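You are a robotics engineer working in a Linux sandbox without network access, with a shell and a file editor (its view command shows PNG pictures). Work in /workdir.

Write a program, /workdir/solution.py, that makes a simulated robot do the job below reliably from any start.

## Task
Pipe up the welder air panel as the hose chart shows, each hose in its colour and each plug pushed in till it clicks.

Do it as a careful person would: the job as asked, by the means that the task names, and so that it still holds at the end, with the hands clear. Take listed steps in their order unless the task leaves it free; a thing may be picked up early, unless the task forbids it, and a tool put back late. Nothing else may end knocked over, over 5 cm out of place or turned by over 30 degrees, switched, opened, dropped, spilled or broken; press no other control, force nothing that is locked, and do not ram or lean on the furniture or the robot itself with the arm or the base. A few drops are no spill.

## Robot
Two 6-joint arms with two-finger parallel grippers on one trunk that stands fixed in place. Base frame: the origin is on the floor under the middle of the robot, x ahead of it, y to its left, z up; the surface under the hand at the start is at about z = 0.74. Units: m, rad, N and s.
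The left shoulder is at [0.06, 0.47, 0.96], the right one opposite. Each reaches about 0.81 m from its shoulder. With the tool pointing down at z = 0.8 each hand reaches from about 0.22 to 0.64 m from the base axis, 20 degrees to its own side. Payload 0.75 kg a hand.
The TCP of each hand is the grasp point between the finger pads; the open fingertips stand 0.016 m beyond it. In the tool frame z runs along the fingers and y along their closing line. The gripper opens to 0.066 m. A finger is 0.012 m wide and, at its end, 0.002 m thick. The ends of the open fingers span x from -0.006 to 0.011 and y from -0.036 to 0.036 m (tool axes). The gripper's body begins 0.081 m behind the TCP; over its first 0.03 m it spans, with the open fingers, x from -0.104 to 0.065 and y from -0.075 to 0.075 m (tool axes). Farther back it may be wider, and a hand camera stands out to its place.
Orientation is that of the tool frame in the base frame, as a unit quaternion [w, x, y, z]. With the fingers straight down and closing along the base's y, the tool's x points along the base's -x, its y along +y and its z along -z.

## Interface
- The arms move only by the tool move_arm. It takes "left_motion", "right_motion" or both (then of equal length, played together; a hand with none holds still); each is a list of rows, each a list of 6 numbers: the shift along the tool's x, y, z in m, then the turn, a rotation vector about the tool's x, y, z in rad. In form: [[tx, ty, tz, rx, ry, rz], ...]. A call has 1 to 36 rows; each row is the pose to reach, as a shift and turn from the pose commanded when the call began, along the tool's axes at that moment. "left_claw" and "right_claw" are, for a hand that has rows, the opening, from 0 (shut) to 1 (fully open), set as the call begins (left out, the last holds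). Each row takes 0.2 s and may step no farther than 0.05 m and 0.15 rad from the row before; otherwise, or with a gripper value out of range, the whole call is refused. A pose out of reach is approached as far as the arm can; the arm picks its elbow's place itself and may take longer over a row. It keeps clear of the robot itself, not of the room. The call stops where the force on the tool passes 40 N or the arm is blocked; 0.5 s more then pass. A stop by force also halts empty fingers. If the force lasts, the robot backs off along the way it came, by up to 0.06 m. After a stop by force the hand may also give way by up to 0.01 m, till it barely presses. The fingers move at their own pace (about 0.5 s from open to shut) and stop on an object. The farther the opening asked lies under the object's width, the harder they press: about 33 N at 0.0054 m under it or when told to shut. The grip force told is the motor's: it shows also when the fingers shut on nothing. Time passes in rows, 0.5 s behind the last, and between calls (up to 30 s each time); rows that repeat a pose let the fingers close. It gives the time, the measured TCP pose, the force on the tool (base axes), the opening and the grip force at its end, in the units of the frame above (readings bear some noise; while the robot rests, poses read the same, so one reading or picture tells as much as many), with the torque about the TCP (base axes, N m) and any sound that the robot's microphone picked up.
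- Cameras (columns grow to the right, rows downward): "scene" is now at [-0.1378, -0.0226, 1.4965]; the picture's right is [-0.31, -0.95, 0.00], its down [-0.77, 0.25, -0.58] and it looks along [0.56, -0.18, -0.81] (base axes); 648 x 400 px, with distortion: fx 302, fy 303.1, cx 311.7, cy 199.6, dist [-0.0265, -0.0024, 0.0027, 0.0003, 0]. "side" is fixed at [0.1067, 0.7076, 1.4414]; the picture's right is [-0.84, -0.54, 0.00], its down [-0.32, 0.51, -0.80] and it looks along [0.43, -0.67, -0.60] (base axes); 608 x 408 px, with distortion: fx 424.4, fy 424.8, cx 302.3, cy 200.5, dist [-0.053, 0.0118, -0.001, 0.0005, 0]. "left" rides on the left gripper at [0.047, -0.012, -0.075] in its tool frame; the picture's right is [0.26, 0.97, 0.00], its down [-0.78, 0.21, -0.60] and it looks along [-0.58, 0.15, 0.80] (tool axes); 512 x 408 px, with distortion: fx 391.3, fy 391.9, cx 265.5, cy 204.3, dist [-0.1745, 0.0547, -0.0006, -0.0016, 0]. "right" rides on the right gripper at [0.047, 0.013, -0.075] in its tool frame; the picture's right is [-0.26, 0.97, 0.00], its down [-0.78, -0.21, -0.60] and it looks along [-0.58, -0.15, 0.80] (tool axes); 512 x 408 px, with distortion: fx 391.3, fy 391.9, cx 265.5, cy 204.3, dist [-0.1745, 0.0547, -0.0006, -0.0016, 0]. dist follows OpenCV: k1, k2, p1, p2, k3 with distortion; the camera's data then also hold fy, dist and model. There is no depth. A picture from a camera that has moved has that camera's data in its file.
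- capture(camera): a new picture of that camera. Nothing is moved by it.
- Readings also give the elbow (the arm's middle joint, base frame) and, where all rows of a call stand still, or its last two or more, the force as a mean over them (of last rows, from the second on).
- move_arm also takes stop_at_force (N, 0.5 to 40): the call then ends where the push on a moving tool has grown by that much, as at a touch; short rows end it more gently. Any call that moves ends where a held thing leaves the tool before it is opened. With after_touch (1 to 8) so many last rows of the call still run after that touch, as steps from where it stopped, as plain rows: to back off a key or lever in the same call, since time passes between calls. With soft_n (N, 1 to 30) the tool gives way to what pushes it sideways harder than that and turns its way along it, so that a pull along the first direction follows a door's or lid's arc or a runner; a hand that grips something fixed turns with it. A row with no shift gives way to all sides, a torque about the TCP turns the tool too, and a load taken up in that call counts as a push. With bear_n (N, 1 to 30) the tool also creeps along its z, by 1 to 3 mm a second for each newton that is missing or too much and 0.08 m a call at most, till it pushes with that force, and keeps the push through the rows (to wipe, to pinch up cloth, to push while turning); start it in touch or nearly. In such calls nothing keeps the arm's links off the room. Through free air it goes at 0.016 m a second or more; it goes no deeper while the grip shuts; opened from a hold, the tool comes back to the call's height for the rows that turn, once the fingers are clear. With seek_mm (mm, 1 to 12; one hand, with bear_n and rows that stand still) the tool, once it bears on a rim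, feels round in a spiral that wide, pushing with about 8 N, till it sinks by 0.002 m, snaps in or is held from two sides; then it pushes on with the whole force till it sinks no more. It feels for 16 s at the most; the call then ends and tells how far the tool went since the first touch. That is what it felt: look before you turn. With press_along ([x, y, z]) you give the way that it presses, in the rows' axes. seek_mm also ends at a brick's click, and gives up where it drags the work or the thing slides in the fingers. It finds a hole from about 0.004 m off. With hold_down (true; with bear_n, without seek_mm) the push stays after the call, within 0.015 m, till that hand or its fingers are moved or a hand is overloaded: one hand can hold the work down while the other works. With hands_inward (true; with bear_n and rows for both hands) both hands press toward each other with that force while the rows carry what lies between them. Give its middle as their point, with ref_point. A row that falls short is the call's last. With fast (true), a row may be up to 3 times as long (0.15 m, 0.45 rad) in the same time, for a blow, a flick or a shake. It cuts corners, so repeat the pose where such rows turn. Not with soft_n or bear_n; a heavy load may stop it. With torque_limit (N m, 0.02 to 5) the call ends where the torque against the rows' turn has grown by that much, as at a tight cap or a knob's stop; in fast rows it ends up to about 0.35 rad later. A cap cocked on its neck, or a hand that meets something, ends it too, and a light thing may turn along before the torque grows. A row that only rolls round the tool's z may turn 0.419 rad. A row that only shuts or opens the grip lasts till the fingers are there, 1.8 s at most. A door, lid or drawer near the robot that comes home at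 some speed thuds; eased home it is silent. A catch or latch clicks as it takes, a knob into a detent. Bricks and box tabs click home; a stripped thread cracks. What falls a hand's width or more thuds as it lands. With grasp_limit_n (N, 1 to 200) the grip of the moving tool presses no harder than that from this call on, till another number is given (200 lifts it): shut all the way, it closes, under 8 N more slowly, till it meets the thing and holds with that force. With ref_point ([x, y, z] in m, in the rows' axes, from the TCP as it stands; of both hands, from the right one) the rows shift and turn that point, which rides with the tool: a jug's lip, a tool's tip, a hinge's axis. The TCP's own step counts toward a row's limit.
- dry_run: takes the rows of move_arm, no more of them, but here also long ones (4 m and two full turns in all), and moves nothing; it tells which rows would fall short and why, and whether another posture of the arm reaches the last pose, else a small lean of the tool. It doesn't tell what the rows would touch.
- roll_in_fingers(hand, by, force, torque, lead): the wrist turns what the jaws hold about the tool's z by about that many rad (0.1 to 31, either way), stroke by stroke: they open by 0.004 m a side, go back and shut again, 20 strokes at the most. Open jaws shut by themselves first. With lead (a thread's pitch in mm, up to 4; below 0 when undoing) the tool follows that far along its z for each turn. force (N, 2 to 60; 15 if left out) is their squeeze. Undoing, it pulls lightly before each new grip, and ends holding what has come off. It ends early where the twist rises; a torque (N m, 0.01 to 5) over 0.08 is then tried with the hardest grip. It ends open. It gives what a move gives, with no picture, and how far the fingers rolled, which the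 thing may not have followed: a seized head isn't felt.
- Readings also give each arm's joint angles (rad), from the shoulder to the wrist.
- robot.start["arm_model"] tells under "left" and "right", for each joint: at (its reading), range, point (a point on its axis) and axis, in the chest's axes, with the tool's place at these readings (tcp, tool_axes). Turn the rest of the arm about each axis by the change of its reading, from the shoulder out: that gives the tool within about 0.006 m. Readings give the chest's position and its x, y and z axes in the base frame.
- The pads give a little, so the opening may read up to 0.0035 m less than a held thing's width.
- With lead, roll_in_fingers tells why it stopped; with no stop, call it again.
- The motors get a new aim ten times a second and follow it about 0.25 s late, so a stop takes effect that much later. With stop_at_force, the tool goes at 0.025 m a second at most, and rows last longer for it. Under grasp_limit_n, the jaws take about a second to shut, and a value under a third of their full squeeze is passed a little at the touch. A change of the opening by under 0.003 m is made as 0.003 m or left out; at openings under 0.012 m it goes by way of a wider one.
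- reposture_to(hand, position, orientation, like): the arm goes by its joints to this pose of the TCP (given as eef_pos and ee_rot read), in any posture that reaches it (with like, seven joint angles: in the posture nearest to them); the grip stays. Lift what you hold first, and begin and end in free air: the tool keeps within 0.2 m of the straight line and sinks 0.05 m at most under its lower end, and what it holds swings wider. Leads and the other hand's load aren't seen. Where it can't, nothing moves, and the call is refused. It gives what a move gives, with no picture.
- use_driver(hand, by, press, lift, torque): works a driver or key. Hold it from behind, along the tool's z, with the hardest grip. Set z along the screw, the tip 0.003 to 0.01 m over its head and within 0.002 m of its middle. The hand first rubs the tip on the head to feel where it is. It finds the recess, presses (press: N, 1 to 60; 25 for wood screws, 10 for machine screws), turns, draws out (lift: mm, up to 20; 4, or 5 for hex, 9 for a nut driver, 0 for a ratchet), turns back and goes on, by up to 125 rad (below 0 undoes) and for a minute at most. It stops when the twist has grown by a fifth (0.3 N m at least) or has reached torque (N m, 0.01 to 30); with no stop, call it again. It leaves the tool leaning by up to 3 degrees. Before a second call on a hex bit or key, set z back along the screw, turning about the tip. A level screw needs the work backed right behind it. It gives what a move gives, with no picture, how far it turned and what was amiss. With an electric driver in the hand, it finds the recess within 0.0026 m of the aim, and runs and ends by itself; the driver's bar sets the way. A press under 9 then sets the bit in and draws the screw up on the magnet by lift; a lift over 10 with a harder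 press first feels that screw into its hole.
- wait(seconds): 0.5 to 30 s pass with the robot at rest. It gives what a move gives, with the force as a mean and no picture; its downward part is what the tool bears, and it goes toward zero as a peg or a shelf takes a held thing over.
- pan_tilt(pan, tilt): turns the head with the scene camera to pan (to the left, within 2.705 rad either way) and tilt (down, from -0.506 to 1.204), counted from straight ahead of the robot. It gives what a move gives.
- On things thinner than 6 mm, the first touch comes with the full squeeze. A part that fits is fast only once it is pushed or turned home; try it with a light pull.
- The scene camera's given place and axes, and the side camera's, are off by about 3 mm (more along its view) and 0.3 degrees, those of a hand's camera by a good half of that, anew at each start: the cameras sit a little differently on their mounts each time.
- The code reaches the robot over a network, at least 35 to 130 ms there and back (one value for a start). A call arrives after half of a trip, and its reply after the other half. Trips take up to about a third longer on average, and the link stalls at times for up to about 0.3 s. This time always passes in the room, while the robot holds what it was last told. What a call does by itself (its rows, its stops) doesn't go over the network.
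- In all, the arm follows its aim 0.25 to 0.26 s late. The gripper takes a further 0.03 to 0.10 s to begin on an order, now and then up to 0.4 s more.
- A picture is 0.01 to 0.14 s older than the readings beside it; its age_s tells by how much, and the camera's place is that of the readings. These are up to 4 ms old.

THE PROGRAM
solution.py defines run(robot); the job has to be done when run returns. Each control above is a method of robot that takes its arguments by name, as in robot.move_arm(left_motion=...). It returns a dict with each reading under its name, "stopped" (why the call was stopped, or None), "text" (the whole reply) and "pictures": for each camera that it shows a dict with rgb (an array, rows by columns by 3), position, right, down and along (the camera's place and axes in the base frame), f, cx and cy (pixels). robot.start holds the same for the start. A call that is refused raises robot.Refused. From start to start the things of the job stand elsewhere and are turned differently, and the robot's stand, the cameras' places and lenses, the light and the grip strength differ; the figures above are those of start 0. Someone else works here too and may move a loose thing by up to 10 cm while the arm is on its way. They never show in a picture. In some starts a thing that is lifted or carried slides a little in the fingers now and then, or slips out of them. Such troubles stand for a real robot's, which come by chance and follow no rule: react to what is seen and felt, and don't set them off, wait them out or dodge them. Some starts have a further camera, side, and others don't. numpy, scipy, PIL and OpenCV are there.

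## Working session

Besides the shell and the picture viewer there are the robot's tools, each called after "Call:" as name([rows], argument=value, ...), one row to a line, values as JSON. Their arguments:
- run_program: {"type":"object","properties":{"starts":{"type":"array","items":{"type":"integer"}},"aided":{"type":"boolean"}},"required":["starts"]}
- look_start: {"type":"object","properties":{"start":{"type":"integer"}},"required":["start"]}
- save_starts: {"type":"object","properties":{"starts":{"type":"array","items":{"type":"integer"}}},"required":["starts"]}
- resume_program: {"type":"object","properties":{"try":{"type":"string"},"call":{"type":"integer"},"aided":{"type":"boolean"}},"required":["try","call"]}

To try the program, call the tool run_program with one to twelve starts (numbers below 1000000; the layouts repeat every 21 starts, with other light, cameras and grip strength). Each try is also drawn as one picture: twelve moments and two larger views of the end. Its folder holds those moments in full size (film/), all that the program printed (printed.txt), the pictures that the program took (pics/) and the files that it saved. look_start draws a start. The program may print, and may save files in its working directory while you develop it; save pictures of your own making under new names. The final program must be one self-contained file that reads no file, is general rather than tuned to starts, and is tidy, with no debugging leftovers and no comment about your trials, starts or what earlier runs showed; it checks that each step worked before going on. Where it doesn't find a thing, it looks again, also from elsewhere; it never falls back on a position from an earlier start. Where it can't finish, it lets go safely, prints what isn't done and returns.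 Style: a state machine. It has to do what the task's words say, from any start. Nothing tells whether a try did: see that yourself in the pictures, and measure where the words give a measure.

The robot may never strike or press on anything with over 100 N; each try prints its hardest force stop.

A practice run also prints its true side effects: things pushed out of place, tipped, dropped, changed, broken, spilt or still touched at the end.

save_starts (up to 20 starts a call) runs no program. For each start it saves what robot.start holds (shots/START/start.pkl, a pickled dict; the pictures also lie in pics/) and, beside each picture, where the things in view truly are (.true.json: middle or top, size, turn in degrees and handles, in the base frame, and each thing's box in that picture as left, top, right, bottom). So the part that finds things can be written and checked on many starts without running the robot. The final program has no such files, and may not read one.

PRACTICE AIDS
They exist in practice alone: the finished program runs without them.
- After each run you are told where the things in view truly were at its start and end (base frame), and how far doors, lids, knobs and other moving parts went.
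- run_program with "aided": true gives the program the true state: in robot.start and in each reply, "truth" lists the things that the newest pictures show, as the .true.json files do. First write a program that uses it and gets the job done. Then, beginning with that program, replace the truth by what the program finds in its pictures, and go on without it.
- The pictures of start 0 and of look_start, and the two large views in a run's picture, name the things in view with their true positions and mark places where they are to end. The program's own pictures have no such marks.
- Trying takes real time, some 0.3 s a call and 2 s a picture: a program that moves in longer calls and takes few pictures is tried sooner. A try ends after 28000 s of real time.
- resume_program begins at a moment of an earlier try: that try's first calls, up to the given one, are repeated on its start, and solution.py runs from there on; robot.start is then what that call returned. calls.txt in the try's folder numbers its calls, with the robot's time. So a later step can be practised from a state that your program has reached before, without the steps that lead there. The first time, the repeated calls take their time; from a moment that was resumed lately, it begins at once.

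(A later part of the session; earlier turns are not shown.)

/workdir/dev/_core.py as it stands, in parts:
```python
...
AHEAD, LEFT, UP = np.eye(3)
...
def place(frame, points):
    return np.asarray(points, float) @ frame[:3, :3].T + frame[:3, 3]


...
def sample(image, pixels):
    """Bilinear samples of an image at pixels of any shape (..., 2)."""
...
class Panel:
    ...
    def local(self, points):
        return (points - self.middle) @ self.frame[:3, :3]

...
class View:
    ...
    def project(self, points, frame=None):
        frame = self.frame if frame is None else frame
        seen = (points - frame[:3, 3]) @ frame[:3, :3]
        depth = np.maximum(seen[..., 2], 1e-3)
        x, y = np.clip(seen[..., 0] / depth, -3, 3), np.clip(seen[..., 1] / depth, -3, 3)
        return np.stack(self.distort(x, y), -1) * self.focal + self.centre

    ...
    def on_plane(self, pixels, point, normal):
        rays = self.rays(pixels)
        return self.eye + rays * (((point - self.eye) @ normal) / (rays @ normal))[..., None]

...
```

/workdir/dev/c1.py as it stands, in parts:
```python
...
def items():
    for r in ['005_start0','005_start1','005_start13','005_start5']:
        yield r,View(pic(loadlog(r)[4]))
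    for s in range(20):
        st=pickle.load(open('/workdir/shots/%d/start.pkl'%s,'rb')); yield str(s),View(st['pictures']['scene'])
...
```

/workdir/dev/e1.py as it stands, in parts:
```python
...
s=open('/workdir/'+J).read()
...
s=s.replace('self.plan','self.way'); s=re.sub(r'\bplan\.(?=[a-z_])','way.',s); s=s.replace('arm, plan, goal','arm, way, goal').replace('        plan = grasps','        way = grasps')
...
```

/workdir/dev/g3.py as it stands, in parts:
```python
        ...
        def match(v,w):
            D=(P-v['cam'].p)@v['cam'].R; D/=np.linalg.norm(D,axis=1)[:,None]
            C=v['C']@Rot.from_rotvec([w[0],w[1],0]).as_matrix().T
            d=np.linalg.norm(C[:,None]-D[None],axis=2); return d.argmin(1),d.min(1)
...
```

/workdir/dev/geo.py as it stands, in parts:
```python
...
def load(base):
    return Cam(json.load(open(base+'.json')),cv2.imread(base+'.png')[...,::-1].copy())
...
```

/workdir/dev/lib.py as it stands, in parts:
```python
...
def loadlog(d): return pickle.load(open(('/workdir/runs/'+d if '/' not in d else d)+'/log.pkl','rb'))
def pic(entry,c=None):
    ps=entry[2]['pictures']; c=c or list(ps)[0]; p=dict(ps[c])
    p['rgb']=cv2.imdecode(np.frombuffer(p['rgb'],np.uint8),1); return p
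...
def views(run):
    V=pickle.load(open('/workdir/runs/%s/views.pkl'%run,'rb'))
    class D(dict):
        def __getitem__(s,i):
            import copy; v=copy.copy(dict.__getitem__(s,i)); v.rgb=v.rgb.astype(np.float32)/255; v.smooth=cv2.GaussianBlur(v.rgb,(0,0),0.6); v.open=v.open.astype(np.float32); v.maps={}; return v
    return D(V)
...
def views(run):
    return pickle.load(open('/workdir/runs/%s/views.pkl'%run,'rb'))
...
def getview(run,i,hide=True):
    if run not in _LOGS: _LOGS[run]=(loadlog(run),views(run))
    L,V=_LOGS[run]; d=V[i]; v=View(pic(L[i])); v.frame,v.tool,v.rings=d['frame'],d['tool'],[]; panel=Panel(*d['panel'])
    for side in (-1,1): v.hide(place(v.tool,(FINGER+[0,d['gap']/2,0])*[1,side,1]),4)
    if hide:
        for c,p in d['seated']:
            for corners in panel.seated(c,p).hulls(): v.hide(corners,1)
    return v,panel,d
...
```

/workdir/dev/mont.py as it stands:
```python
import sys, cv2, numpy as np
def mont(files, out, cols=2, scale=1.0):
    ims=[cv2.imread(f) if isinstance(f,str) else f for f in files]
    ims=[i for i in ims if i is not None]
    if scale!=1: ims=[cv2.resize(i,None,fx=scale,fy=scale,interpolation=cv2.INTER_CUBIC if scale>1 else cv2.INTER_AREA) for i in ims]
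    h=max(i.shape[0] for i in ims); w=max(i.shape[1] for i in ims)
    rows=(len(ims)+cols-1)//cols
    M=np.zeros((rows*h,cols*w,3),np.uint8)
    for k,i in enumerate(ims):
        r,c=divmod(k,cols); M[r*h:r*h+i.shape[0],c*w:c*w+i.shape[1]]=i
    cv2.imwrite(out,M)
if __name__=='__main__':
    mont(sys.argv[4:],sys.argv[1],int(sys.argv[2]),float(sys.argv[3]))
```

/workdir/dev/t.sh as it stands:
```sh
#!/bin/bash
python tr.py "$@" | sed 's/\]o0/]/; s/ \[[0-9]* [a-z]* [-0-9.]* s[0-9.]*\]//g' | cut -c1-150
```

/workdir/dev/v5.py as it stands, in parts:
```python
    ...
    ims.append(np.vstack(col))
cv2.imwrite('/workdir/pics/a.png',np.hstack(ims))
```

View /workdir/runs/020_start96/film.png

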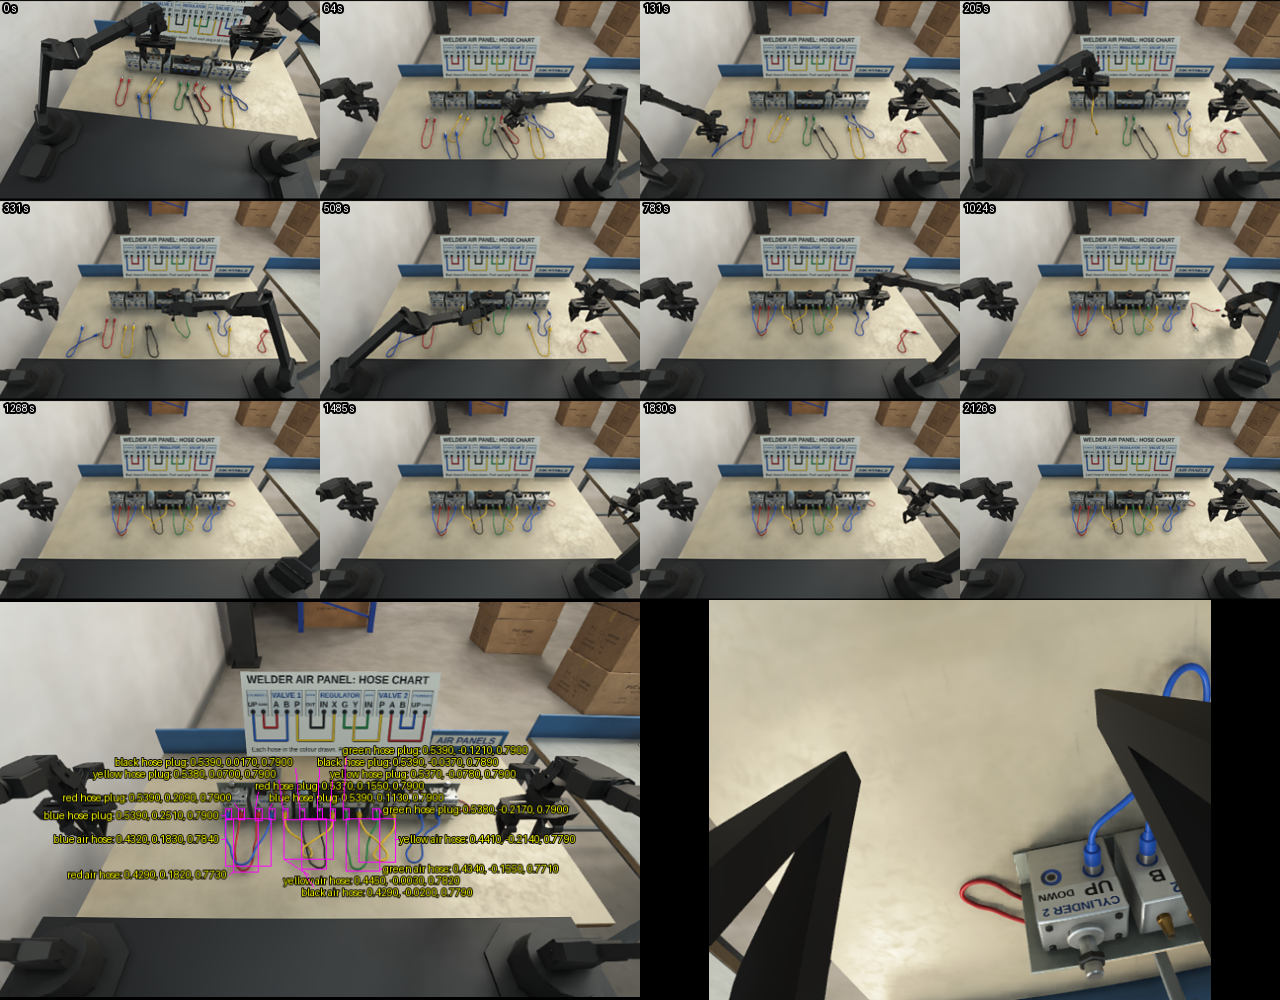

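```bash
cd /workdir/dev && cat > d1.py <<'E'
import sys,re
run,col,lo,hi=sys.argv[1],sys.argv[2],float(sys.argv[3]),float(sys.argv[4]); ports=sys.argv[5:]; t=0; i=0; out=[]
for l in open('/workdir/runs/%s/trace.txt'%run):
    m=re.search(r' t=(\d+) #',l)
    if m: t=int(m.group(1))
    if not lo<=t<=hi: continue
    m=re.match(r'\s+#(\d+) look',l)
    if m: i=m.group(1); first=True
    m=re.match(r'\s+\*?(\d+) %s (\[.*?)\s*$'%col,l)
    if m and m.group(1) in ports:
        if first: out.append('t%d #%s'%(t,i)); first=False
        out[-1]+='  '+m.group(1)+m.group(2)
    if re.match(r'(GRASP|RELAY|SET_DOWN) %s(%s) '%(col,'|'.join(ports)),l): out.append(' '.join(l.split()[:3]))
print('\n'.join(out))
E
python d1.py 020_start94 blue 1100 1400 0 3; python d1.py 020_start96 red 60 1200 12 15
```

```text
t1103 #757  3[-98 427 7]/-0/2 s0.97  0[-106 504 7]/11/1 s0.96
t1104 #759  0[-78 430 7]/-4/1 s0.97  3[-84 517 7]/12/1 s0.95
t1107 #763  0[-17 428 7]/-19/1 s0.92
GRASP red12 t=64
RELAY red12 t=72
t85 #36  12[-162 -567 8]/-62/0 s0.82
t854 #597  12[-162 -567 8]/-62/3 s0.84
t854 #599  12[-180 -615 9]/-103/1 s0.97  15[-162 -566 8]/-62/1 s0.75
t859 #601  12[-180 -615 8]/-103/2 s0.96  15[-162 -567 8]/-62/1 s0.84
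t864 #603  12[-180 -615 8]/-103/2 s0.84  15[-162 -567 8]/-62/0 s0.84
t868 #605  12[-180 -615 8]/-103/-0 s0.94  15[-162 -567 8]/-62/0 s0.80
t871 #607  12[-180 -615 8]/-101/-2 s1.01  15[-162 -567 8]/-62/1 s0.81
GRASP red12 t=876
RELAY red12 t=883
t896 #620  12[-161 -416 8]/71/1 s0.69  15[-205 -393 8]/68/3 s0.95
t896 #622  12[-156 -413 8]/68/1 s0.98  15[-227 -367 8]/81/-0 s1.00
t899 #624  12[-149 -405 7]/64/2 s0.82  15[-299 -330 8]/115/0 s0.86
GRASP red12 t=912
t924 #642  15[-281 -318 9]/117/3 s0.78
t924 #646  12[-280 -318 8]/116/-1 s0.94
t931 #648  12[-280 -318 8]/117/-0 s0.98
t931 #650  15[-280 -318 9]/117/1 s1.02
GRASP red15 t=942
t952 #664  12[-280 -318 8]/117/-1 s0.96
t958 #666  15[-348 -336 8]/126/1 s0.72
GRASP red12 t=964
RELAY red12 t=972
SET_DOWN red12 t=978
t985 #681  12[-129 -396 8]/106/-0 s1.02
t985 #683  12[-129 -396 9]/105/0 s1.02
t985 #687  12[-129 -395 8]/110/-1 s0.97  15[-320 -538 8]/-162/-0 s1.02
t995 #690  15[-257 -605 8]/-136/-1 s0.90
t1004 #693  12[-131 -391 8]/149/0 s0.94
t1008 #695  12[-132 -390 8]/158/-0 s0.93  15[-149 -637 8]/-110/0 s0.90
GRASP red15 t=1020
t1031 #709  15[-35 -558 8]/-85/0 s1.02
GRASP red15 t=1042
```

```bash
cd /workdir/dev && cat > td.py <<'E'
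from lib import *
# td.py cols run:look ... : top-down rectified picture of a look
ims=[]
for a in sys.argv[2:]:
    run,i=a.split(':'); i=int(i); run=run if '_' in run else '020_start'+run
    v,panel,d=getview(run,i,False); c=panel.local(v.on_plane(v.centre,np.array([0,0,0.74]),UP))
    xs=c[0]+np.arange(0.17,-0.2,-0.001); ys=c[1]+np.arange(0.2,-0.2,-0.001)
    P=place(panel.frame,np.stack(np.broadcast_arrays(xs[:,None],ys[None],-0.044),-1)); u=v.project(P)
    ok=(u>=0).all(-1)&(u<v.size).all(-1); im=(np.clip(sample(v.rgb,u)[...,::-1]*1.1,0,1)**0.9*255*ok[...,None]).astype(np.uint8)[:370,:400].copy()
    cv2.putText(im,'%s c %.0f %.0f'%(a[-8:],1000*c[0],1000*c[1]),(5,360),0,0.55,(255,0,255),2); ims.append(im)
c=int(sys.argv[1])
while len(ims)%c: ims.append(ims[0]*0)
cv2.imwrite('/workdir/pics/a.png',np.vstack([np.hstack(ims[k:k+c]) for k in range(0,len(ims),c)]))
E
python td.py 4 94:741 94:757 94:759 94:763 96:599 96:620 96:624 96:648 96:681 96:687 96:695 96:709
```

```text
(no output)
```

View /workdir/pics/a.png

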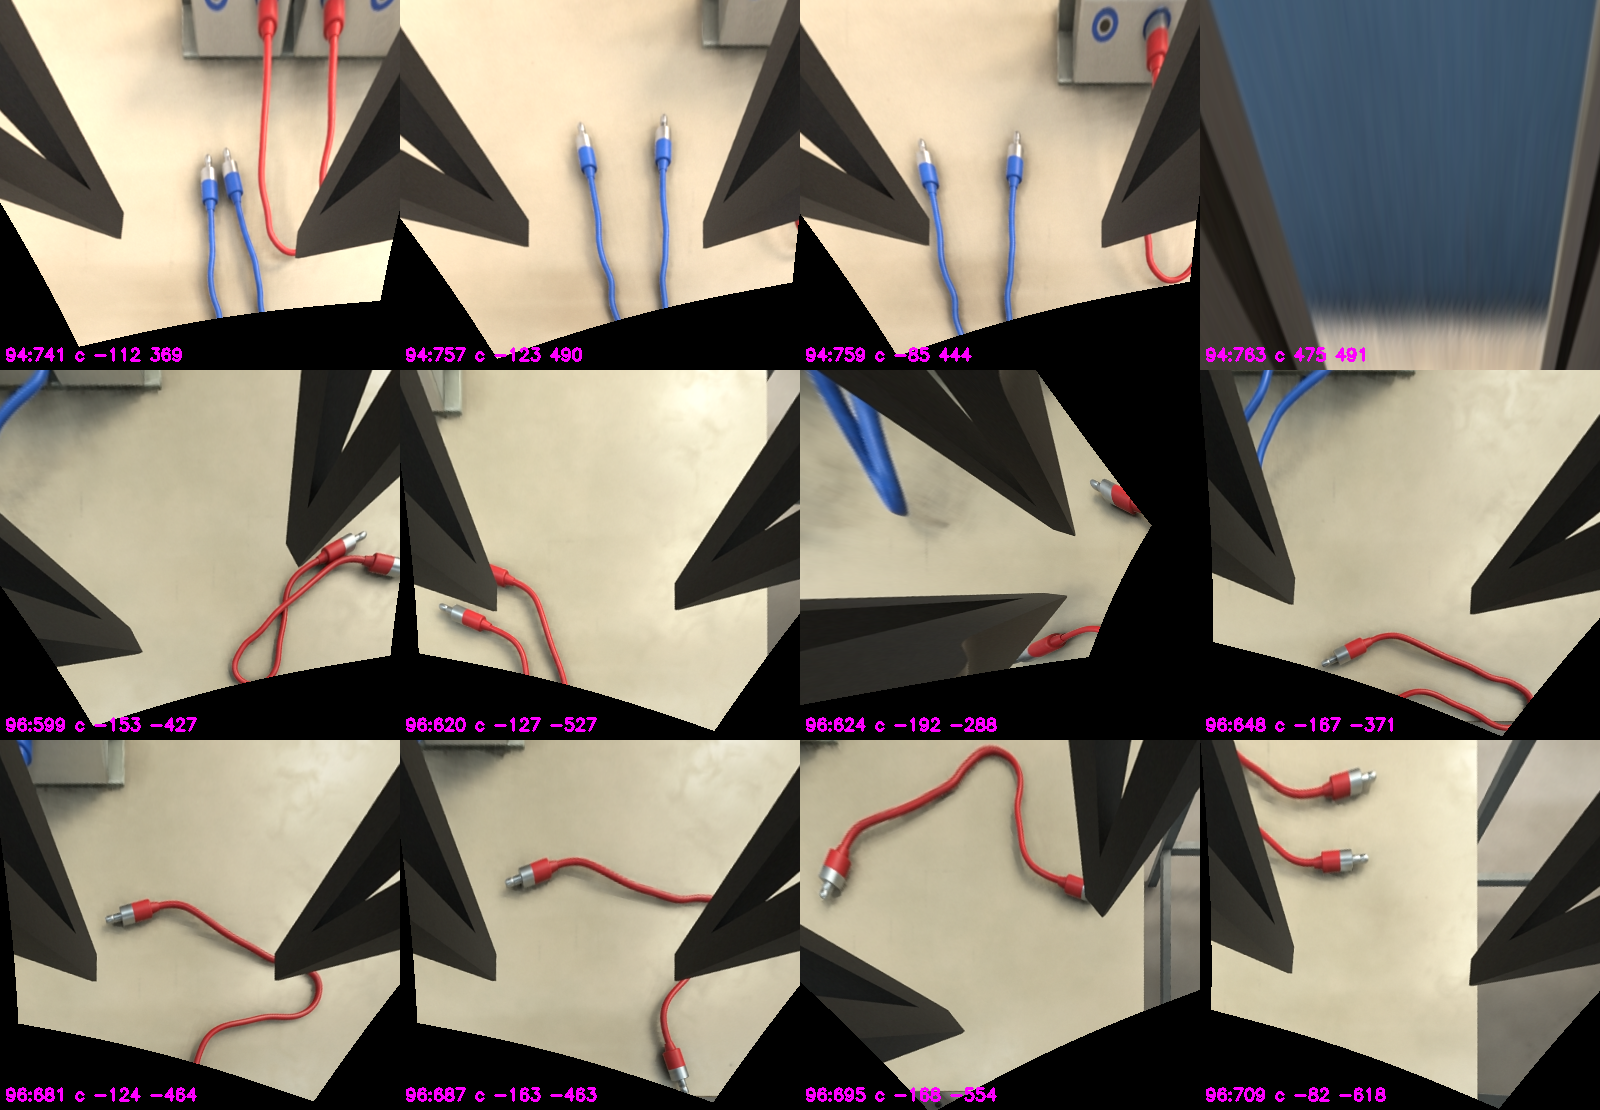

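```bash
cd /workdir/dev && cat > d2.py <<'E'
import sys,re,glob,numpy as np
# self-motion: same colour plug sets seen in consecutive looks with no GRASP between
for run in sorted(sum((glob.glob('/workdir/runs/%s_start*'%r) for r in sys.argv[1:]),[])):
    t=0; last={}; ev=[]; seated=set(); cur=None; looks=[]
    for l in open(run+'/trace.txt'):
        m=re.search(r' t=(\d+) #',l)
        if m: t=int(m.group(1))
        if l.startswith(('GRASP','PLOUGH')): looks.append(None); g=l.split()[1]+('L' if 'leash' in l else '')
        if re.match(r'\s+#(\d+) look',l): looks.append(dict(t=t,i=int(l.split()[0][1:]),p=[],g=g if None in looks else ''))
        m=re.match(r'\s+\*?(\d+) (\w+) \[(\S+) (\S+) (\S+)\]/(\S+)/(\S+) s(\S+)',l)
        if m and float(m.group(8))>0.8 and float(m.group(5))<20: looks[-1]['p'].append((m.group(2),int(m.group(1)),np.array([float(m.group(3)),float(m.group(4))]),float(m.group(6))))
    prev=[]; flagged=set()
    for L in looks:
        if L is None: prev=[]; flagged=set(); continue
        for c,port,p,yaw in L['p']:
            old=[(q,T) for (cc,pp,q,T) in prev if cc==c and pp==port]
            near=[np.linalg.norm(q-p) for (cc,pp,q,T) in prev if cc==c]
            if old and min(near)>14 and np.linalg.norm(old[-1][0]-p)<130 and (c,port) not in flagged and L['g']:
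                flagged.add((c,port)); ev.append('%s%d(after %s) #%d %s>%s'%(c,port,L['g'],L['i'],old[-1][0].astype(int),p.astype(int)))
        prev+=[(c,port,p,L['t']) for c,port,p,yaw in L['p']]
    ev=[e for e in ev if re.search(r'after \w+L',e)]
    if ev: print(run[-11:],'L%d'%(int(run.split('start')[1])%21),'; '.join(ev).replace('  ',' '))
E
python d2.py 016 017 018 020
```

```text
017_start54 L12 red15(after red12L) #38 [-179 -463]>[-188 -391]
017_start57 L15 red12(after red15L) #38 [-140 -495]>[-180 -374]
017_start59 L17 red12(after red15L) #93 [-116 -80]>[-169  0]
017_start61 L19 yellow11(after yellow11L) #174 [ -50 -140]>[ -33 -106]
017_start62 L20 blue14(after blue14L) #575 [ -50 -375]>[ -30 -358]
017_start63 L0 green10(after green10L) #385 [-27 103]>[-73 127]; green10(after green10L) #430 [-42 94]>[-23 80]
018_start66 L3 green8(after green10L) #149 [-98 48]>[-57 67]; green10(after green10L) #149 [-103 -15]>[-65 -47]
018_start68 L5 black5(after green10L) #95 [-132 -94]>[-119 -46]
018_start72 L9 yellow4(after yellow4L) #80 [-118 302]>[-30 262]; yellow7(after yellow4L) #80 [-113 274]>[-35 231]
018_start73 L10 red15(after red12L) #39 [-131 -496]>[-147 -413]; red12(after red12L) #639 [ -41 -454]>[ -21 -431]
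018_start75 L12 yellow9(after yellow9L) #543 [-106 -312]>[ -82 -292]; blue14(after yellow9L) #547 [ -99 -230]>[ -82 -208]; blue13(after blue13L) #618 [-149 -309]>[-194 -255]; blue14(after blue13L) #618 [-189 -280]>[-152 -279]
018_start76 L13 blue3(after blue3L) #729 [-74 473]>[-24 421]
20_start100 L16 blue0(after blue3L) #76 [-111  88]>[-83 133]
20_start101 L17 red15(after red12L) #74 [-151 -13]>[-141  0]
020_start94 L10 yellow4(after yellow7L) #537 [-29 148]>[-20 132]; blue0(after blue0L) #759 [-106 504]>[-78 430]; blue3(after blue0L) #759 [-98 427]>[-84 517]
020_start96 L12 red15(after red12L) #622 [-205 -393]>[-227 -367]; red15(after red12L) #690 [-320 -538]>[-257 -605]
020_start98 L14 red15(after red12L) #38 [-115 -424]>[-144 -323]; red15(after red12L) #124 [-147 -427]>[-183 -373]
020_start99 L15 red15(after red12L) #591 [-138 -459]>[-154 -372]
```

```bash
cd /workdir/dev && python - <<'E'
from lib import *
run='020_start94'; V=views(run); L=loadlog(run)
print([(i,round(L[i][2]['clock'],1),(V[i]['tool'][:3,3]*1000).round().astype(int).tolist()) for i in sorted(V) if 750<i<800])
ims=[cv2.resize(cv2.rotate(pic(L[i])['rgb'][...,::-1].copy(),cv2.ROTATE_180),None,fx=0.6,fy=0.6) for i in sorted(V) if 755<i<800][:15]
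while len(ims)%5: ims.append(ims[0]*0)
cv2.imwrite('../pics/a.png',np.vstack([np.hstack(ims[k:k+5]) for k in range(0,len(ims),5)]))
E
python d1.py 018_start72 yellow 100 600 4 7 | head -12
```

```text
t121 #59  4[-88 159 8]/17/2 s0.97  7[-79 142 8]/24/-0 s0.92
t129 #61  4[-89 159 7]/18/0 s0.98  7[-79 143 7]/24/-1 s0.77
GRASP yellow4 t=135
RELAY yellow4 t=143
t154 #76  4[-118 302 8]/31/3 s1.01  7[-113 274 8]/2/-2 s0.99
t161 #80  4[-30 262 7]/10/-1 s0.81  7[-35 231 7]/-28/-4 s0.92
t249 #132  4[-30 261 8]/10/0 s0.90  7[-36 230 8]/-27/-4 s0.95
t586 #410  7[-30 261 7]/10/0 s1.01  4[-36 229 7]/-25/-6 s0.95
t593 #412  7[-30 261 8]/9/-0 s0.88  4[-35 229 8]/-26/-5 s0.97
GRASP yellow4 t=600Traceback (most recent call last):
  File "<stdin>", line 3, in <module>
KeyError: 'clock'
```

View /workdir/pics/a.png

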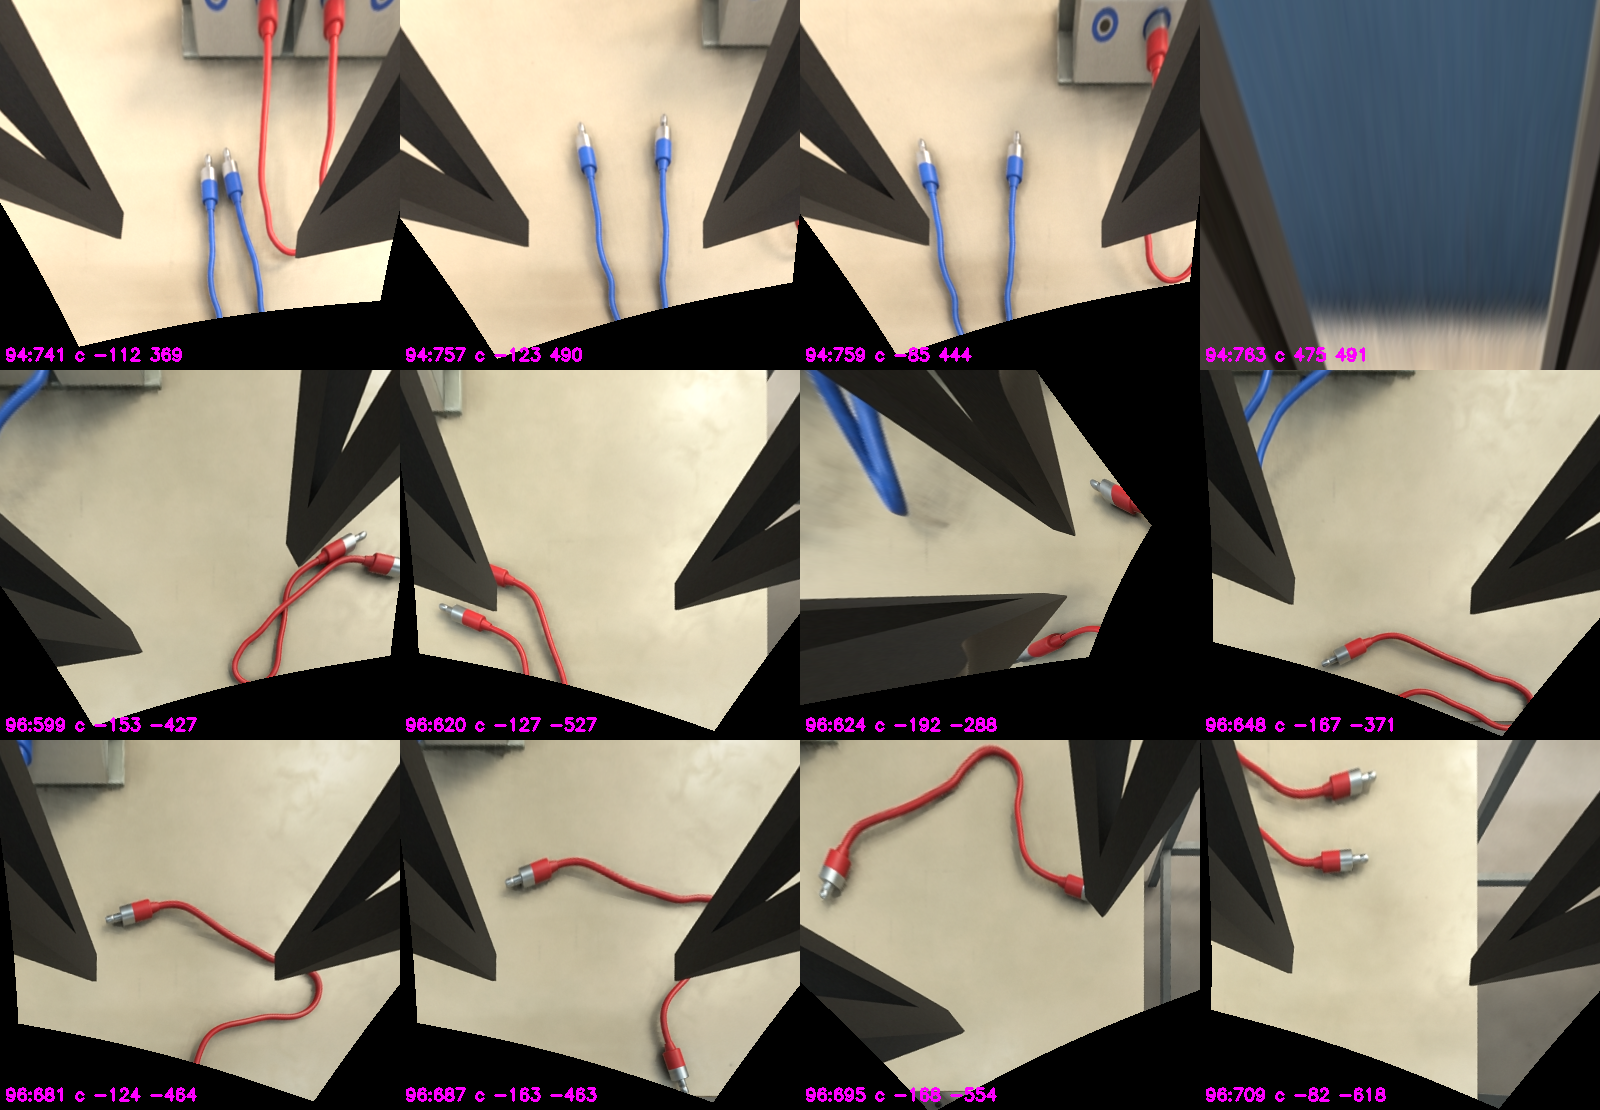

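```bash
cd /workdir/dev && python - <<'E'
from lib import *
run='020_start94'; V=views(run); L=loadlog(run)
print([(i,round(L[i-1][2].get('clock',0),1),(V[i]['tool'][:3,3]*1000).round().astype(int).tolist()) for i in sorted(V) if 750<i<800])
ims=[cv2.resize(cv2.rotate(pic(L[i])['rgb'][...,::-1].copy(),cv2.ROTATE_180),None,fx=0.6,fy=0.6) for i in sorted(V) if 755<i<800][:15]
while len(ims)%5: ims.append(ims[0]*0)
cv2.imwrite('../pics/a.png',np.vstack([np.hstack(ims[k:k+5]) for k in range(0,len(ims),5)]))
E
```

```text
[(757, 1104.1, [291, 455, 912]), (759, 1106.6, [332, 411, 909]), (763, 1114.3, [423, 435, 785]), (767, 1121.3, [443, 380, 910]), (769, 1124.5, [390, 520, 911]), (771, 1126.6, [387, 370, 910]), (773, 1128.2, [297, 401, 911]), (775, 1131.0, [301, 588, 910]), (777, 1134.0, [303, 291, 910]), (779, 1137.0, [454, 548, 909]), (781, 1139.7, [435, 311, 908]), (783, 1143.4, [355, 710, 910]), (785, 1148.5, [372, 112, 909]), (787, 1152.7, [346, 516, 912]), (789, 1154.1, [319, 544, 911]), (791, 1156.8, [335, 409, 910]), (793, 1159.2, [256, 527, 913]), (795, 1161.1, [260, 620, 911]), (797, 1164.0, [274, 317, 910]), (799, 1167.6, [369, 691, 912])]
```

View /workdir/pics/a.png

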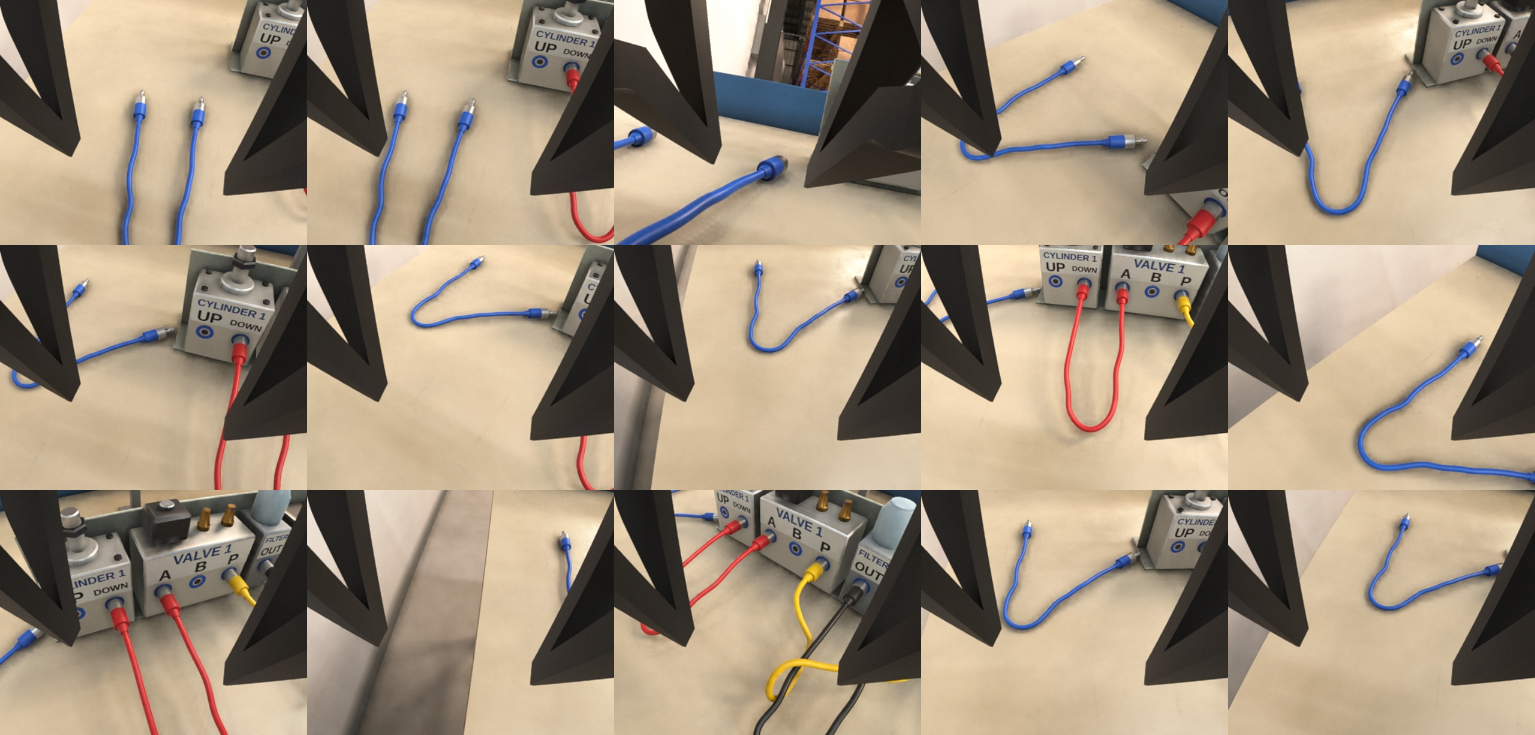

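```bash
cd /workdir && ls dev | tr '\n' ' '; ls runs | grep -v '_start[0-9]*$' | head; grep -l -i resume dev/*.py; python - <<'E'
import pickle
L=pickle.load(open('/workdir/runs/020_start94/log.pkl','rb'))
print(L[0][2].keys()); print(L[755][0],L[755][2].keys()); print(len(pickle.dumps({k:v for k,v in L[0][2].items() if k not in('pictures','text')})))
E
sed -n 753,760p runs/020_start94/calls.txt | cut -c1-160; grep -n -A16 'def haul' src_018/e_job.py
```

```text
_alt.py _core.py b1.py b2.py b3.py b4.py b5.py b6.py b7.py ba0.pkl ba1.pkl ba5.pkl blk.pkl blk_grid.pkl blk_low.pkl blk_old.pkl blk_rel.pkl blk_ridge.pkl c0.py c1.py c2.py c3.py cr.py d1.py d2.py e1.py e2.py e3.py ed.py g1.py g2.py g3.py g4.py g5.py g6.py g7.py g8.py g9.py geo.py h1.py h2.py h3.py h4.py i1.py i2.py i3.py i4.py k1.py k2.py k3.py k4.py k5.py k6.py k7.py k8.py k9.py lay.py lib.py m1.png m2.png mont.py o1.py o2.py p1.py p2.py p3.py q1.py q2.py q3.py q4.py q5.py q6.py q7.py r1.py r2.py replay.py s1.py s2.py s3.py s4.py s5.py s6.py show.py stub.py t.sh t1.py t2.py tail.py td.py tr.py v1.py v2.py v3.py v4.py v5.py v6.py x1.py x2.py x20.py x21.py x22.py x3.py x30.py x4.py z1.py z2.py z3.py z4.py z5.py z6.py z7.py z8.py z9.py dict_keys(['stopped', 'text', 'clock', 'left_eef_pos', 'left_ee_rot', 'left_ft_force', 'left_wrist_torque', 'left_finger_gap', 'left_gripper_force', 'left_joint angles', 'left_elbow', 'right_eef_pos', 'right_ee_rot', 'right_ft_force', 'right_wrist_torque', 'right_finger_gap', 'right_gripper_force', 'right_joint angles', 'right_elbow', 'chest position', 'chest axes', 'head pan, tilt', 'arm_model', 'pictures'])
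move_arm dict_keys(['stopped', 'text', 'clock', 'left_eef_pos', 'left_ee_rot', 'left_ft_force', 'left_wrist_torque', 'left_finger_gap', 'left_gripper_force', 'left_joint angles', 'left_elbow', 'right_eef_pos', 'right_ee_rot', 'right_ft_force', 'right_wrist_torque', 'right_finger_gap', 'right_gripper_force', 'right_joint angles', 'right_elbow', "left joints allow a turn about the tool's z of", 'chest position', 'chest axes', 'head pan, tilt', 'stops so far', 'pictures'])
2741
753 1100.2 s move_arm
754 1101.4 s move_arm
755 1103.1 s move_arm
756 1104.1 s move_arm
757 1104.1 s capture
758 1106.6 s move_arm
759 1106.6 s capture
760 1111.8 s reposture_to
432:    def haul(self):
433-        """Lifts a hose whose free plug is out of sight, and lays it down sideways along the panel."""
434-        arm, end = self.arm, self.end
435-        goal, end.plug = plan_haul(self.way, end, self.panel, self.others(), self.chance)
436-        end.lost, arm.held = False, None
437-        end.set_back()
438-        arm.move([shifted(arm.tool, 0.04 * UP), shifted(goal, HAUL_LIFT * UP), shifted(goal, 4 * MM * UP)], step=0.02)
439-        self.let_go()
440-        return State.CHOOSE
441-
442-    def set_down(self):
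443-        """Lays the held plug on the bench: on a free place if its hose is begun, else in the lane that it came from."""
444-        arm, end, panel, leash = self.arm, self.end, self.panel, self.way.leash
445-        end.set_back()
446-        if end.partner.seated or panel.depth(self.way.target, end.port) > 0:
447-            end.plug = plan_rest(arm, leash, end, panel, self.arms, self.others(), self.obstacles(), self.chance)
448-        else:
```

```bash
cd /workdir/dev && for s in 90 91 92 93 95 98 99 100 101; do echo == $s; ./t.sh 020_start$s | grep -vE '^[a-z]+[0-9]+ t=.* c[0-9]\.[0-9] at.*(!( STOP)?\}|leash.* g[345]\.[0-9])$' | cut -c1-135; done
```

```text
== 90

black6 t=265 #136 r 0.75 r0.06 k0.2 o49 c4.1 at [-31 -7 7]/-30/1 s0.79 g15.0 {0.3,-0.9>4.5 f12/19} {-0.4,0.7>8.9 f41/9 STOP STOP} [none
 RECALL black6 t=307 #179
black5 t=322 #185 l 0.65 c0.2 at [-11 117 49]/-0/1 s0.75 RECALLED g15.0 {?,?>-22.0 f30/-2 pop}
 SET_DOWN black5 t=332 #196
black6 t=378 #220 l 0.65 r0.06 o21 c5.9 at [-136 181 7]/17/1 s0.67 >[-47 163 8] g14.7 {-1.1,-0.0>16.0 f48/17 STOP}
black5 t=420 #254 l 0.55 c0.1 at [-66 207 7]/44/2 s0.83 g14.3 {-0.4,-0.5>16.5 f41/13 STOP}
black5 t=456 #286 l 0.65 c0.2 at [-13 117 50]/-1/-1 s0.73 <#292   heard:!> g14.7
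yellow9 t=749 #520 r 0.75 r0.12 k0.2 o32 c6.0 at [-48 -255 8]/-56/-13 s0.70 g14.7
 !t=757 #530 carry: the plug sits badly in the fingers
 SET_DOWN yellow9 t=761 #530
yellow9 t=778 #537 r 0.55 r0.06 c0.3 at [-90 -271 9]/-74/-13 s0.96 g14.7 {0.2,-0.4>15.5 f41/16 STOP}
yellow9 t=815 #570 r 0.65 c0.2 at [-16 -64 51]/1/-2 s0.81 g14.3 <#578   heard:!> {?,?>14.6 f27/8}
 INSPECT  t=1063 #775 [n
== 91

black5 t=376 #211 l 0.55 c0.5 at [-72 -65 8]/-42/-0 s0.76 g14.8 {-0.2,-0.9>16.2 f41/13}
blue14 t=658 #418 r 0.55 c0.3 at [-101 -399 8]/-54/-0 s0.93 g14.4 {-0.0,-0.4>14.8 f41/14}
blue14 t=696 #450 r 0.65 r-0.24 c0.6 at [-14 -309 50]/1/-1 s0.82 g14.4 <#458   heard:!> {?,?>16.5 f27/8}
 RECALL red12 t=758 #499
red15 t=770 #503 r 0.55 r-0.24 c0.7 at [-12 -351 49]/1/-0 s0.86 RECALLED g14.4 {?,?>4.6 f22/-8 pop}
 SET_DOWN red15 t=780 #513
blue3 t=1038 #705 l 0.45 r0.06 k0.2 o49 c2.8 at [-22 460 7]/22/-0 s0.92 g14.8 {-0.7,-0.3>19.4 f41/16}
 INSPECT  t=1090 #748 [1
== 92

yellow4 t=357 #219 l 0.55 c0.0 at [-137 250 7]/-5/1 s1.00 >[-48 271 8]o1 g14.6 {-1.2,-0.2>14.7 f41/15}
yellow4 t=395 #252 l 0.55 c0.1 at [-14 171 49]/-1/1 s0.84 g14.5 <#260   heard:!> {?,?>16.4 f27/2}
 RECALL yellow7 t=412 #267
yellow4 t=422 #271 l 0.65 c0.2 at [-12 171 49]/-1/1 s0.85 RECALLED g14.4 {?,?>4.3 f30/-15 pop}
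 SET_DOWN yellow4 t=433 #282
 RECALL yellow7 t=510 #337
yellow4 t=519 #341 l 0.55 c0.2 at [-11 171 50]/-1/-1 s0.88 RECALLED g14.5 {?,?>-16.7 f30/-4 pop}
 SET_DOWN yellow4 t=530 #352
yellow4 t=570 #375 l 0.65 o21 c1.8 at [-136 277 8]/-9/0 s0.98 >[-47 271 8]o1 g14.6 {0.0,-0.2>13.5 f41/15}
yellow7 t=633 #425 l 0.75 k-0.2 o32 c10.6 at [-97 298 7]/53/1 s0.95 g15.0 {-1.3,0.8>14.7 f41/18!}
blue3 t=781 #546 l 0.55 c0.0 at [-128 516 6]/64/2 s0.99 g14.6 {-0.6,0.0>14.4 f41/17 STOP}
blue13 t=851 #600 r 0.00 c1.4 at [-88 -295 7]/-15/1 s0.97 leash 121 >[-140 -392 8] g2.2
red15 t=1048 #750 r b-1 0.85 r-0.06 o21 c14.1 at [-82 -436 8]/-4/2 s0.72 >[-40 -441 8]o1 g14.9 {0.0,-0.6>15.9 f41/14!}
red12 t=1087 #782 r 0.45 r-0.12 c2.7 at [-48 -482 7]/-41/-0 s0.96 g14.9 {-0.5,-1.0>14.3 f41/14}
 INSPECT  t=1139 #826 [1
== 93

yellow9 t=260 #123 r b-1 0.85 c3.6 at [-76 -220 8]/22/-0 s0.88 >[-71 -193 8] g14.3 {-0.7,-0.2>7.5 f41/23 STOP STOP STOP}
blue13 t=360 #207 r b-1 0.85 c3.8 at [-63 -366 7]/2/3 s0.85 >[-56 -365 8] g14.7 {-0.1,0.4>11.0 f41/11 STOP STOP STOP}
 RECALL blue3 t=801 #574
blue0 t=813 #578 l 0.55 r0.24 c0.5 at [-12 352 49]/-0/0 s0.88 RECALLED g14.4 {?,?>-10.1 f38/-3 pop}
 SET_DOWN blue0 t=823 #590
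red15 t=939 #678 r b-1 0.75 r0.06 c14.8 at [-136 -458 8]/8/-3 s0.92 >[-48 -451 7]o1 g14.6 {0.4,-0.4>15.6 f32/13!}
 RECALL red12 t=972 #706
red15 t=982 #710 r 0.35 r0.24 c3.5 at [-12 -351 50]/1/0 s0.87 RECALLED g14.6 {?,?>-3.2 f30/-3 pop}
 SET_DOWN red15 t=992 #721
 INSPECT  t=1098 #807 [n
green8 t=1129 #831 r 0.65 c0.2 at [-13 -21 50]/1/-0 s0.83 g14.5 {?,?>16.1 f41/12}
green8 t=1148 #848 r 0.55 r-0.24 c0.4 at [-12 -21 50]/-0/-1 s0.86 g14.3 {?,?>16.1 f48/15 STOP STOP}
 INSPECT  t=1165 #864 [n x3
== 95

 RECALL green10 t=359 #199
green8 t=369 #203 r 0.65 r0.24 c1.1 at [-13 -21 51]/1/-2 s0.87 RECALLED g14.5 {?,?>7.9 f22/-15 pop}
 SET_DOWN green8 t=380 #213
blue14 t=627 #394 r 0.55 c0.5 at [-60 -367 8]/-34/0 s0.97 g14.6 {0.1,-0.7>14.7 f41/15 STOP}
red15 t=944 #638 r b-1 0.75 r-0.06 o21 c11.2 at [-138 -497 8]/-8/-0 s0.82 >[-55 -461 8]o1 g14.9 {-0.3,0.1>14.5 f24/12!}
 INSPECT  t=1013 #695 [n
== 98

 RECALL yellow7 t=483 #281
yellow4 t=493 #285 l 0.55 c0.1 at [-12 172 50]/-2/-1 s0.89 RECALLED g14.7 {?,?>-12.4 f22/-7 pop}
 SET_DOWN yellow4 t=503 #295
yellow7 t=588 #352 l 0.75 r-0.12 c12.0 at [-26 238 8]/11/1 s0.92 g15.0 {-0.1,-0.6>15.3 f32/17!}
 RECALL red1 t=663 #417
red2 t=674 #421 l 0.55 c0.0 at [-11 255 49]/-1/-0 s0.84 RECALLED g14.4 {?,?>-9.6 f30/-5 pop}
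 SET_DOWN red2 t=684 #432
red2 t=725 #457 l 0.55 o21 c4.6 at [-133 381 7]/11/1 s1.00 >[-48 355 8] g14.7 {0.6,-0.5>16.2 f41/14}
 RECALL red1 t=780 #503
red2 t=789 #507 l 0.55 r0.24 c0.3 at [-11 256 49]/-1/-1 s0.87 RECALLED g15.0 {?,?>-0.2 f30/-6 pop}
 SET_DOWN red2 t=799 #518
 RECALL blue3 t=952 #638
blue0 t=962 #642 l 0.55 r0.24 c0.5 at [-11 352 50]/-1/0 s0.89 RECALLED g14.7 {?,?>6.9 f22/-13 pop}
 SET_DOWN blue0 t=972 #652
blue3 t=1058 #711 l 0.75 r-0.12 k-0.4 o31 c11.2 at [-27 371 7]/-13/1 s0.96 g15.0 {0.7,-0.4>16.6 f32/15!}
red15 t=1272 #876 r 0.00 c0.3 at [-173 -257 14]/51/9 s0.96 leash 91 >[-140 -512 9] g4.5 <#884 stop r3>
 !t=1280 #876 relay: the move was stopped
 INSPECT  t=1391 #968 [n
== 99

red1 t=528 #344 l 0.65 r-0.06 c1.9 at [-45 354 7]/28/0 s0.94 g14.9 {0.4,-0.6>16.0 f41/14}
red1 t=561 #374 l 0.55 r0.24 c1.2 at [-12 310 49]/-0/-1 s0.80 g14.5 <#382   heard:!> {?,?>17.4 f27/9}
 INSPECT  t=897 #655 [15
== 100

green8 t=101 #41 r 0.25 c2.9 at [-62 35 7]/5/1 s0.99 leash 121 >[-140 -168 8] g4.9 <#51   right hand out of reach, approached as far as
 !t=121 #41 find: the hand did not arrive
blue3 t=300 #159 l 0.55 r-0.12 o21 c9.6 at [-74 156 8]/45/-4 s0.85 >[-28 144 8]o1 g14.2 {-1.4,0.4>17.0 f41/14}
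blue3 t=339 #190 l 0.55 r0.24 c0.5 at [-16 213 50]/0/-0 s0.82 g14.5 <#198   heard:!> {?,?>16.3 f27/4}
 RECALL blue0 t=358 #205
blue3 t=368 #209 l 0.55 r0.24 c0.7 at [-12 213 49]/0/1 s0.90 RECALLED g14.5 {?,?>3.2 f22/-5 pop}
 SET_DOWN blue3 t=379 #219
 RECALL blue0 t=471 #280
blue3 t=482 #284 l 0.55 r0.24 c0.5 at [-12 213 49]/-0/0 s0.88 RECALLED g14.5 {?,?>2.0 f22/-3 pop}
 SET_DOWN blue3 t=493 #294
black5 t=623 #380 l 0.55 c0.0 at [-95 -29 7]/-14/0 s0.80 >[-71 -13 8] g14.8 {-0.9,0.1>14.8 f41/11}
black5 t=662 #411 l 0.55 c0.0 at [-14 117 50]/-1/-1 s0.78 g14.5 <#419   heard:!> {?,?>16.9 f27/8}
green10 t=854 #551 r 0.65 r0.12 c1.2 at [-22 -86 7]/-11/0 s0.93 g14.2 {2.0,-0.3>16.3 f41/8}
green10 t=892 #582 r 0.55 r-0.24 c0.3 at [-13 -118 49]/0/-1 s0.79 g14.5 <#590   heard:!> {?,?>16.6 f27/3}
blue13 t=992 #660 r 0.55 c0.4 at [-99 -357 7]/-18/1 s0.98 >[-55 -365 8] <#669 stop r1> g14.8
 !t=1001 #671 carry: the plug sits badly in the fingers
 SET_DOWN blue13 t=1004 #671
 INSPECT  t=1179 #803 [n
== 101

red12 t=164 #76 r 0.00 c0.4 at [-140 -43 8]/44/3 s0.80 leash 115 >[-140 -88 8] g0.0
 !t=164 #76 grasp: the fingers closed to 0.0 mm
red15 t=385 #217 r 0.25 r0.06 c4.6 at [-116 -101 7]/42/2 s1.00 g14.7 {0.0,0.1>18.7 f41/18}
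yellow4 t=638 #419 l 0.55 r-0.12 k-0.2 o32 c3.4 at [-110 160 7]/57/1 s0.96 g15.0 {-1.3,-0.5>14.6 f41/16}
yellow4 t=676 #451 l 0.55 c0.1 at [-14 171 50]/-0/0 s0.83 g14.6 <#459   heard:!> {?,?>15.7 f27/2}
black5 t=698 #466 l 0.65 r0.12 k0.2 o32 c5.0 at [-165 198 7]/-48/1 s0.65 >[-56 227 8]o1 g14.7 {0.4,0.0>16.4 f41/17}
black5 t=738 #497 l 0.65 r-0.24 c1.0 at [-13 117 49]/1/-0 s0.75 g14.8 <#505   heard:!> {?,?>17.2 f27/6}
black6 t=762 #514 l 0.55 r-0.12 o21 c11.6 at [-85 211 9]/65/-15 s0.89 g14.9 {-0.3,-0.0>13.4 f41/21 STOP}
 !t=788 #527 release: the pose is out of reach
 INSPECT  t=973 #681 [1 
```

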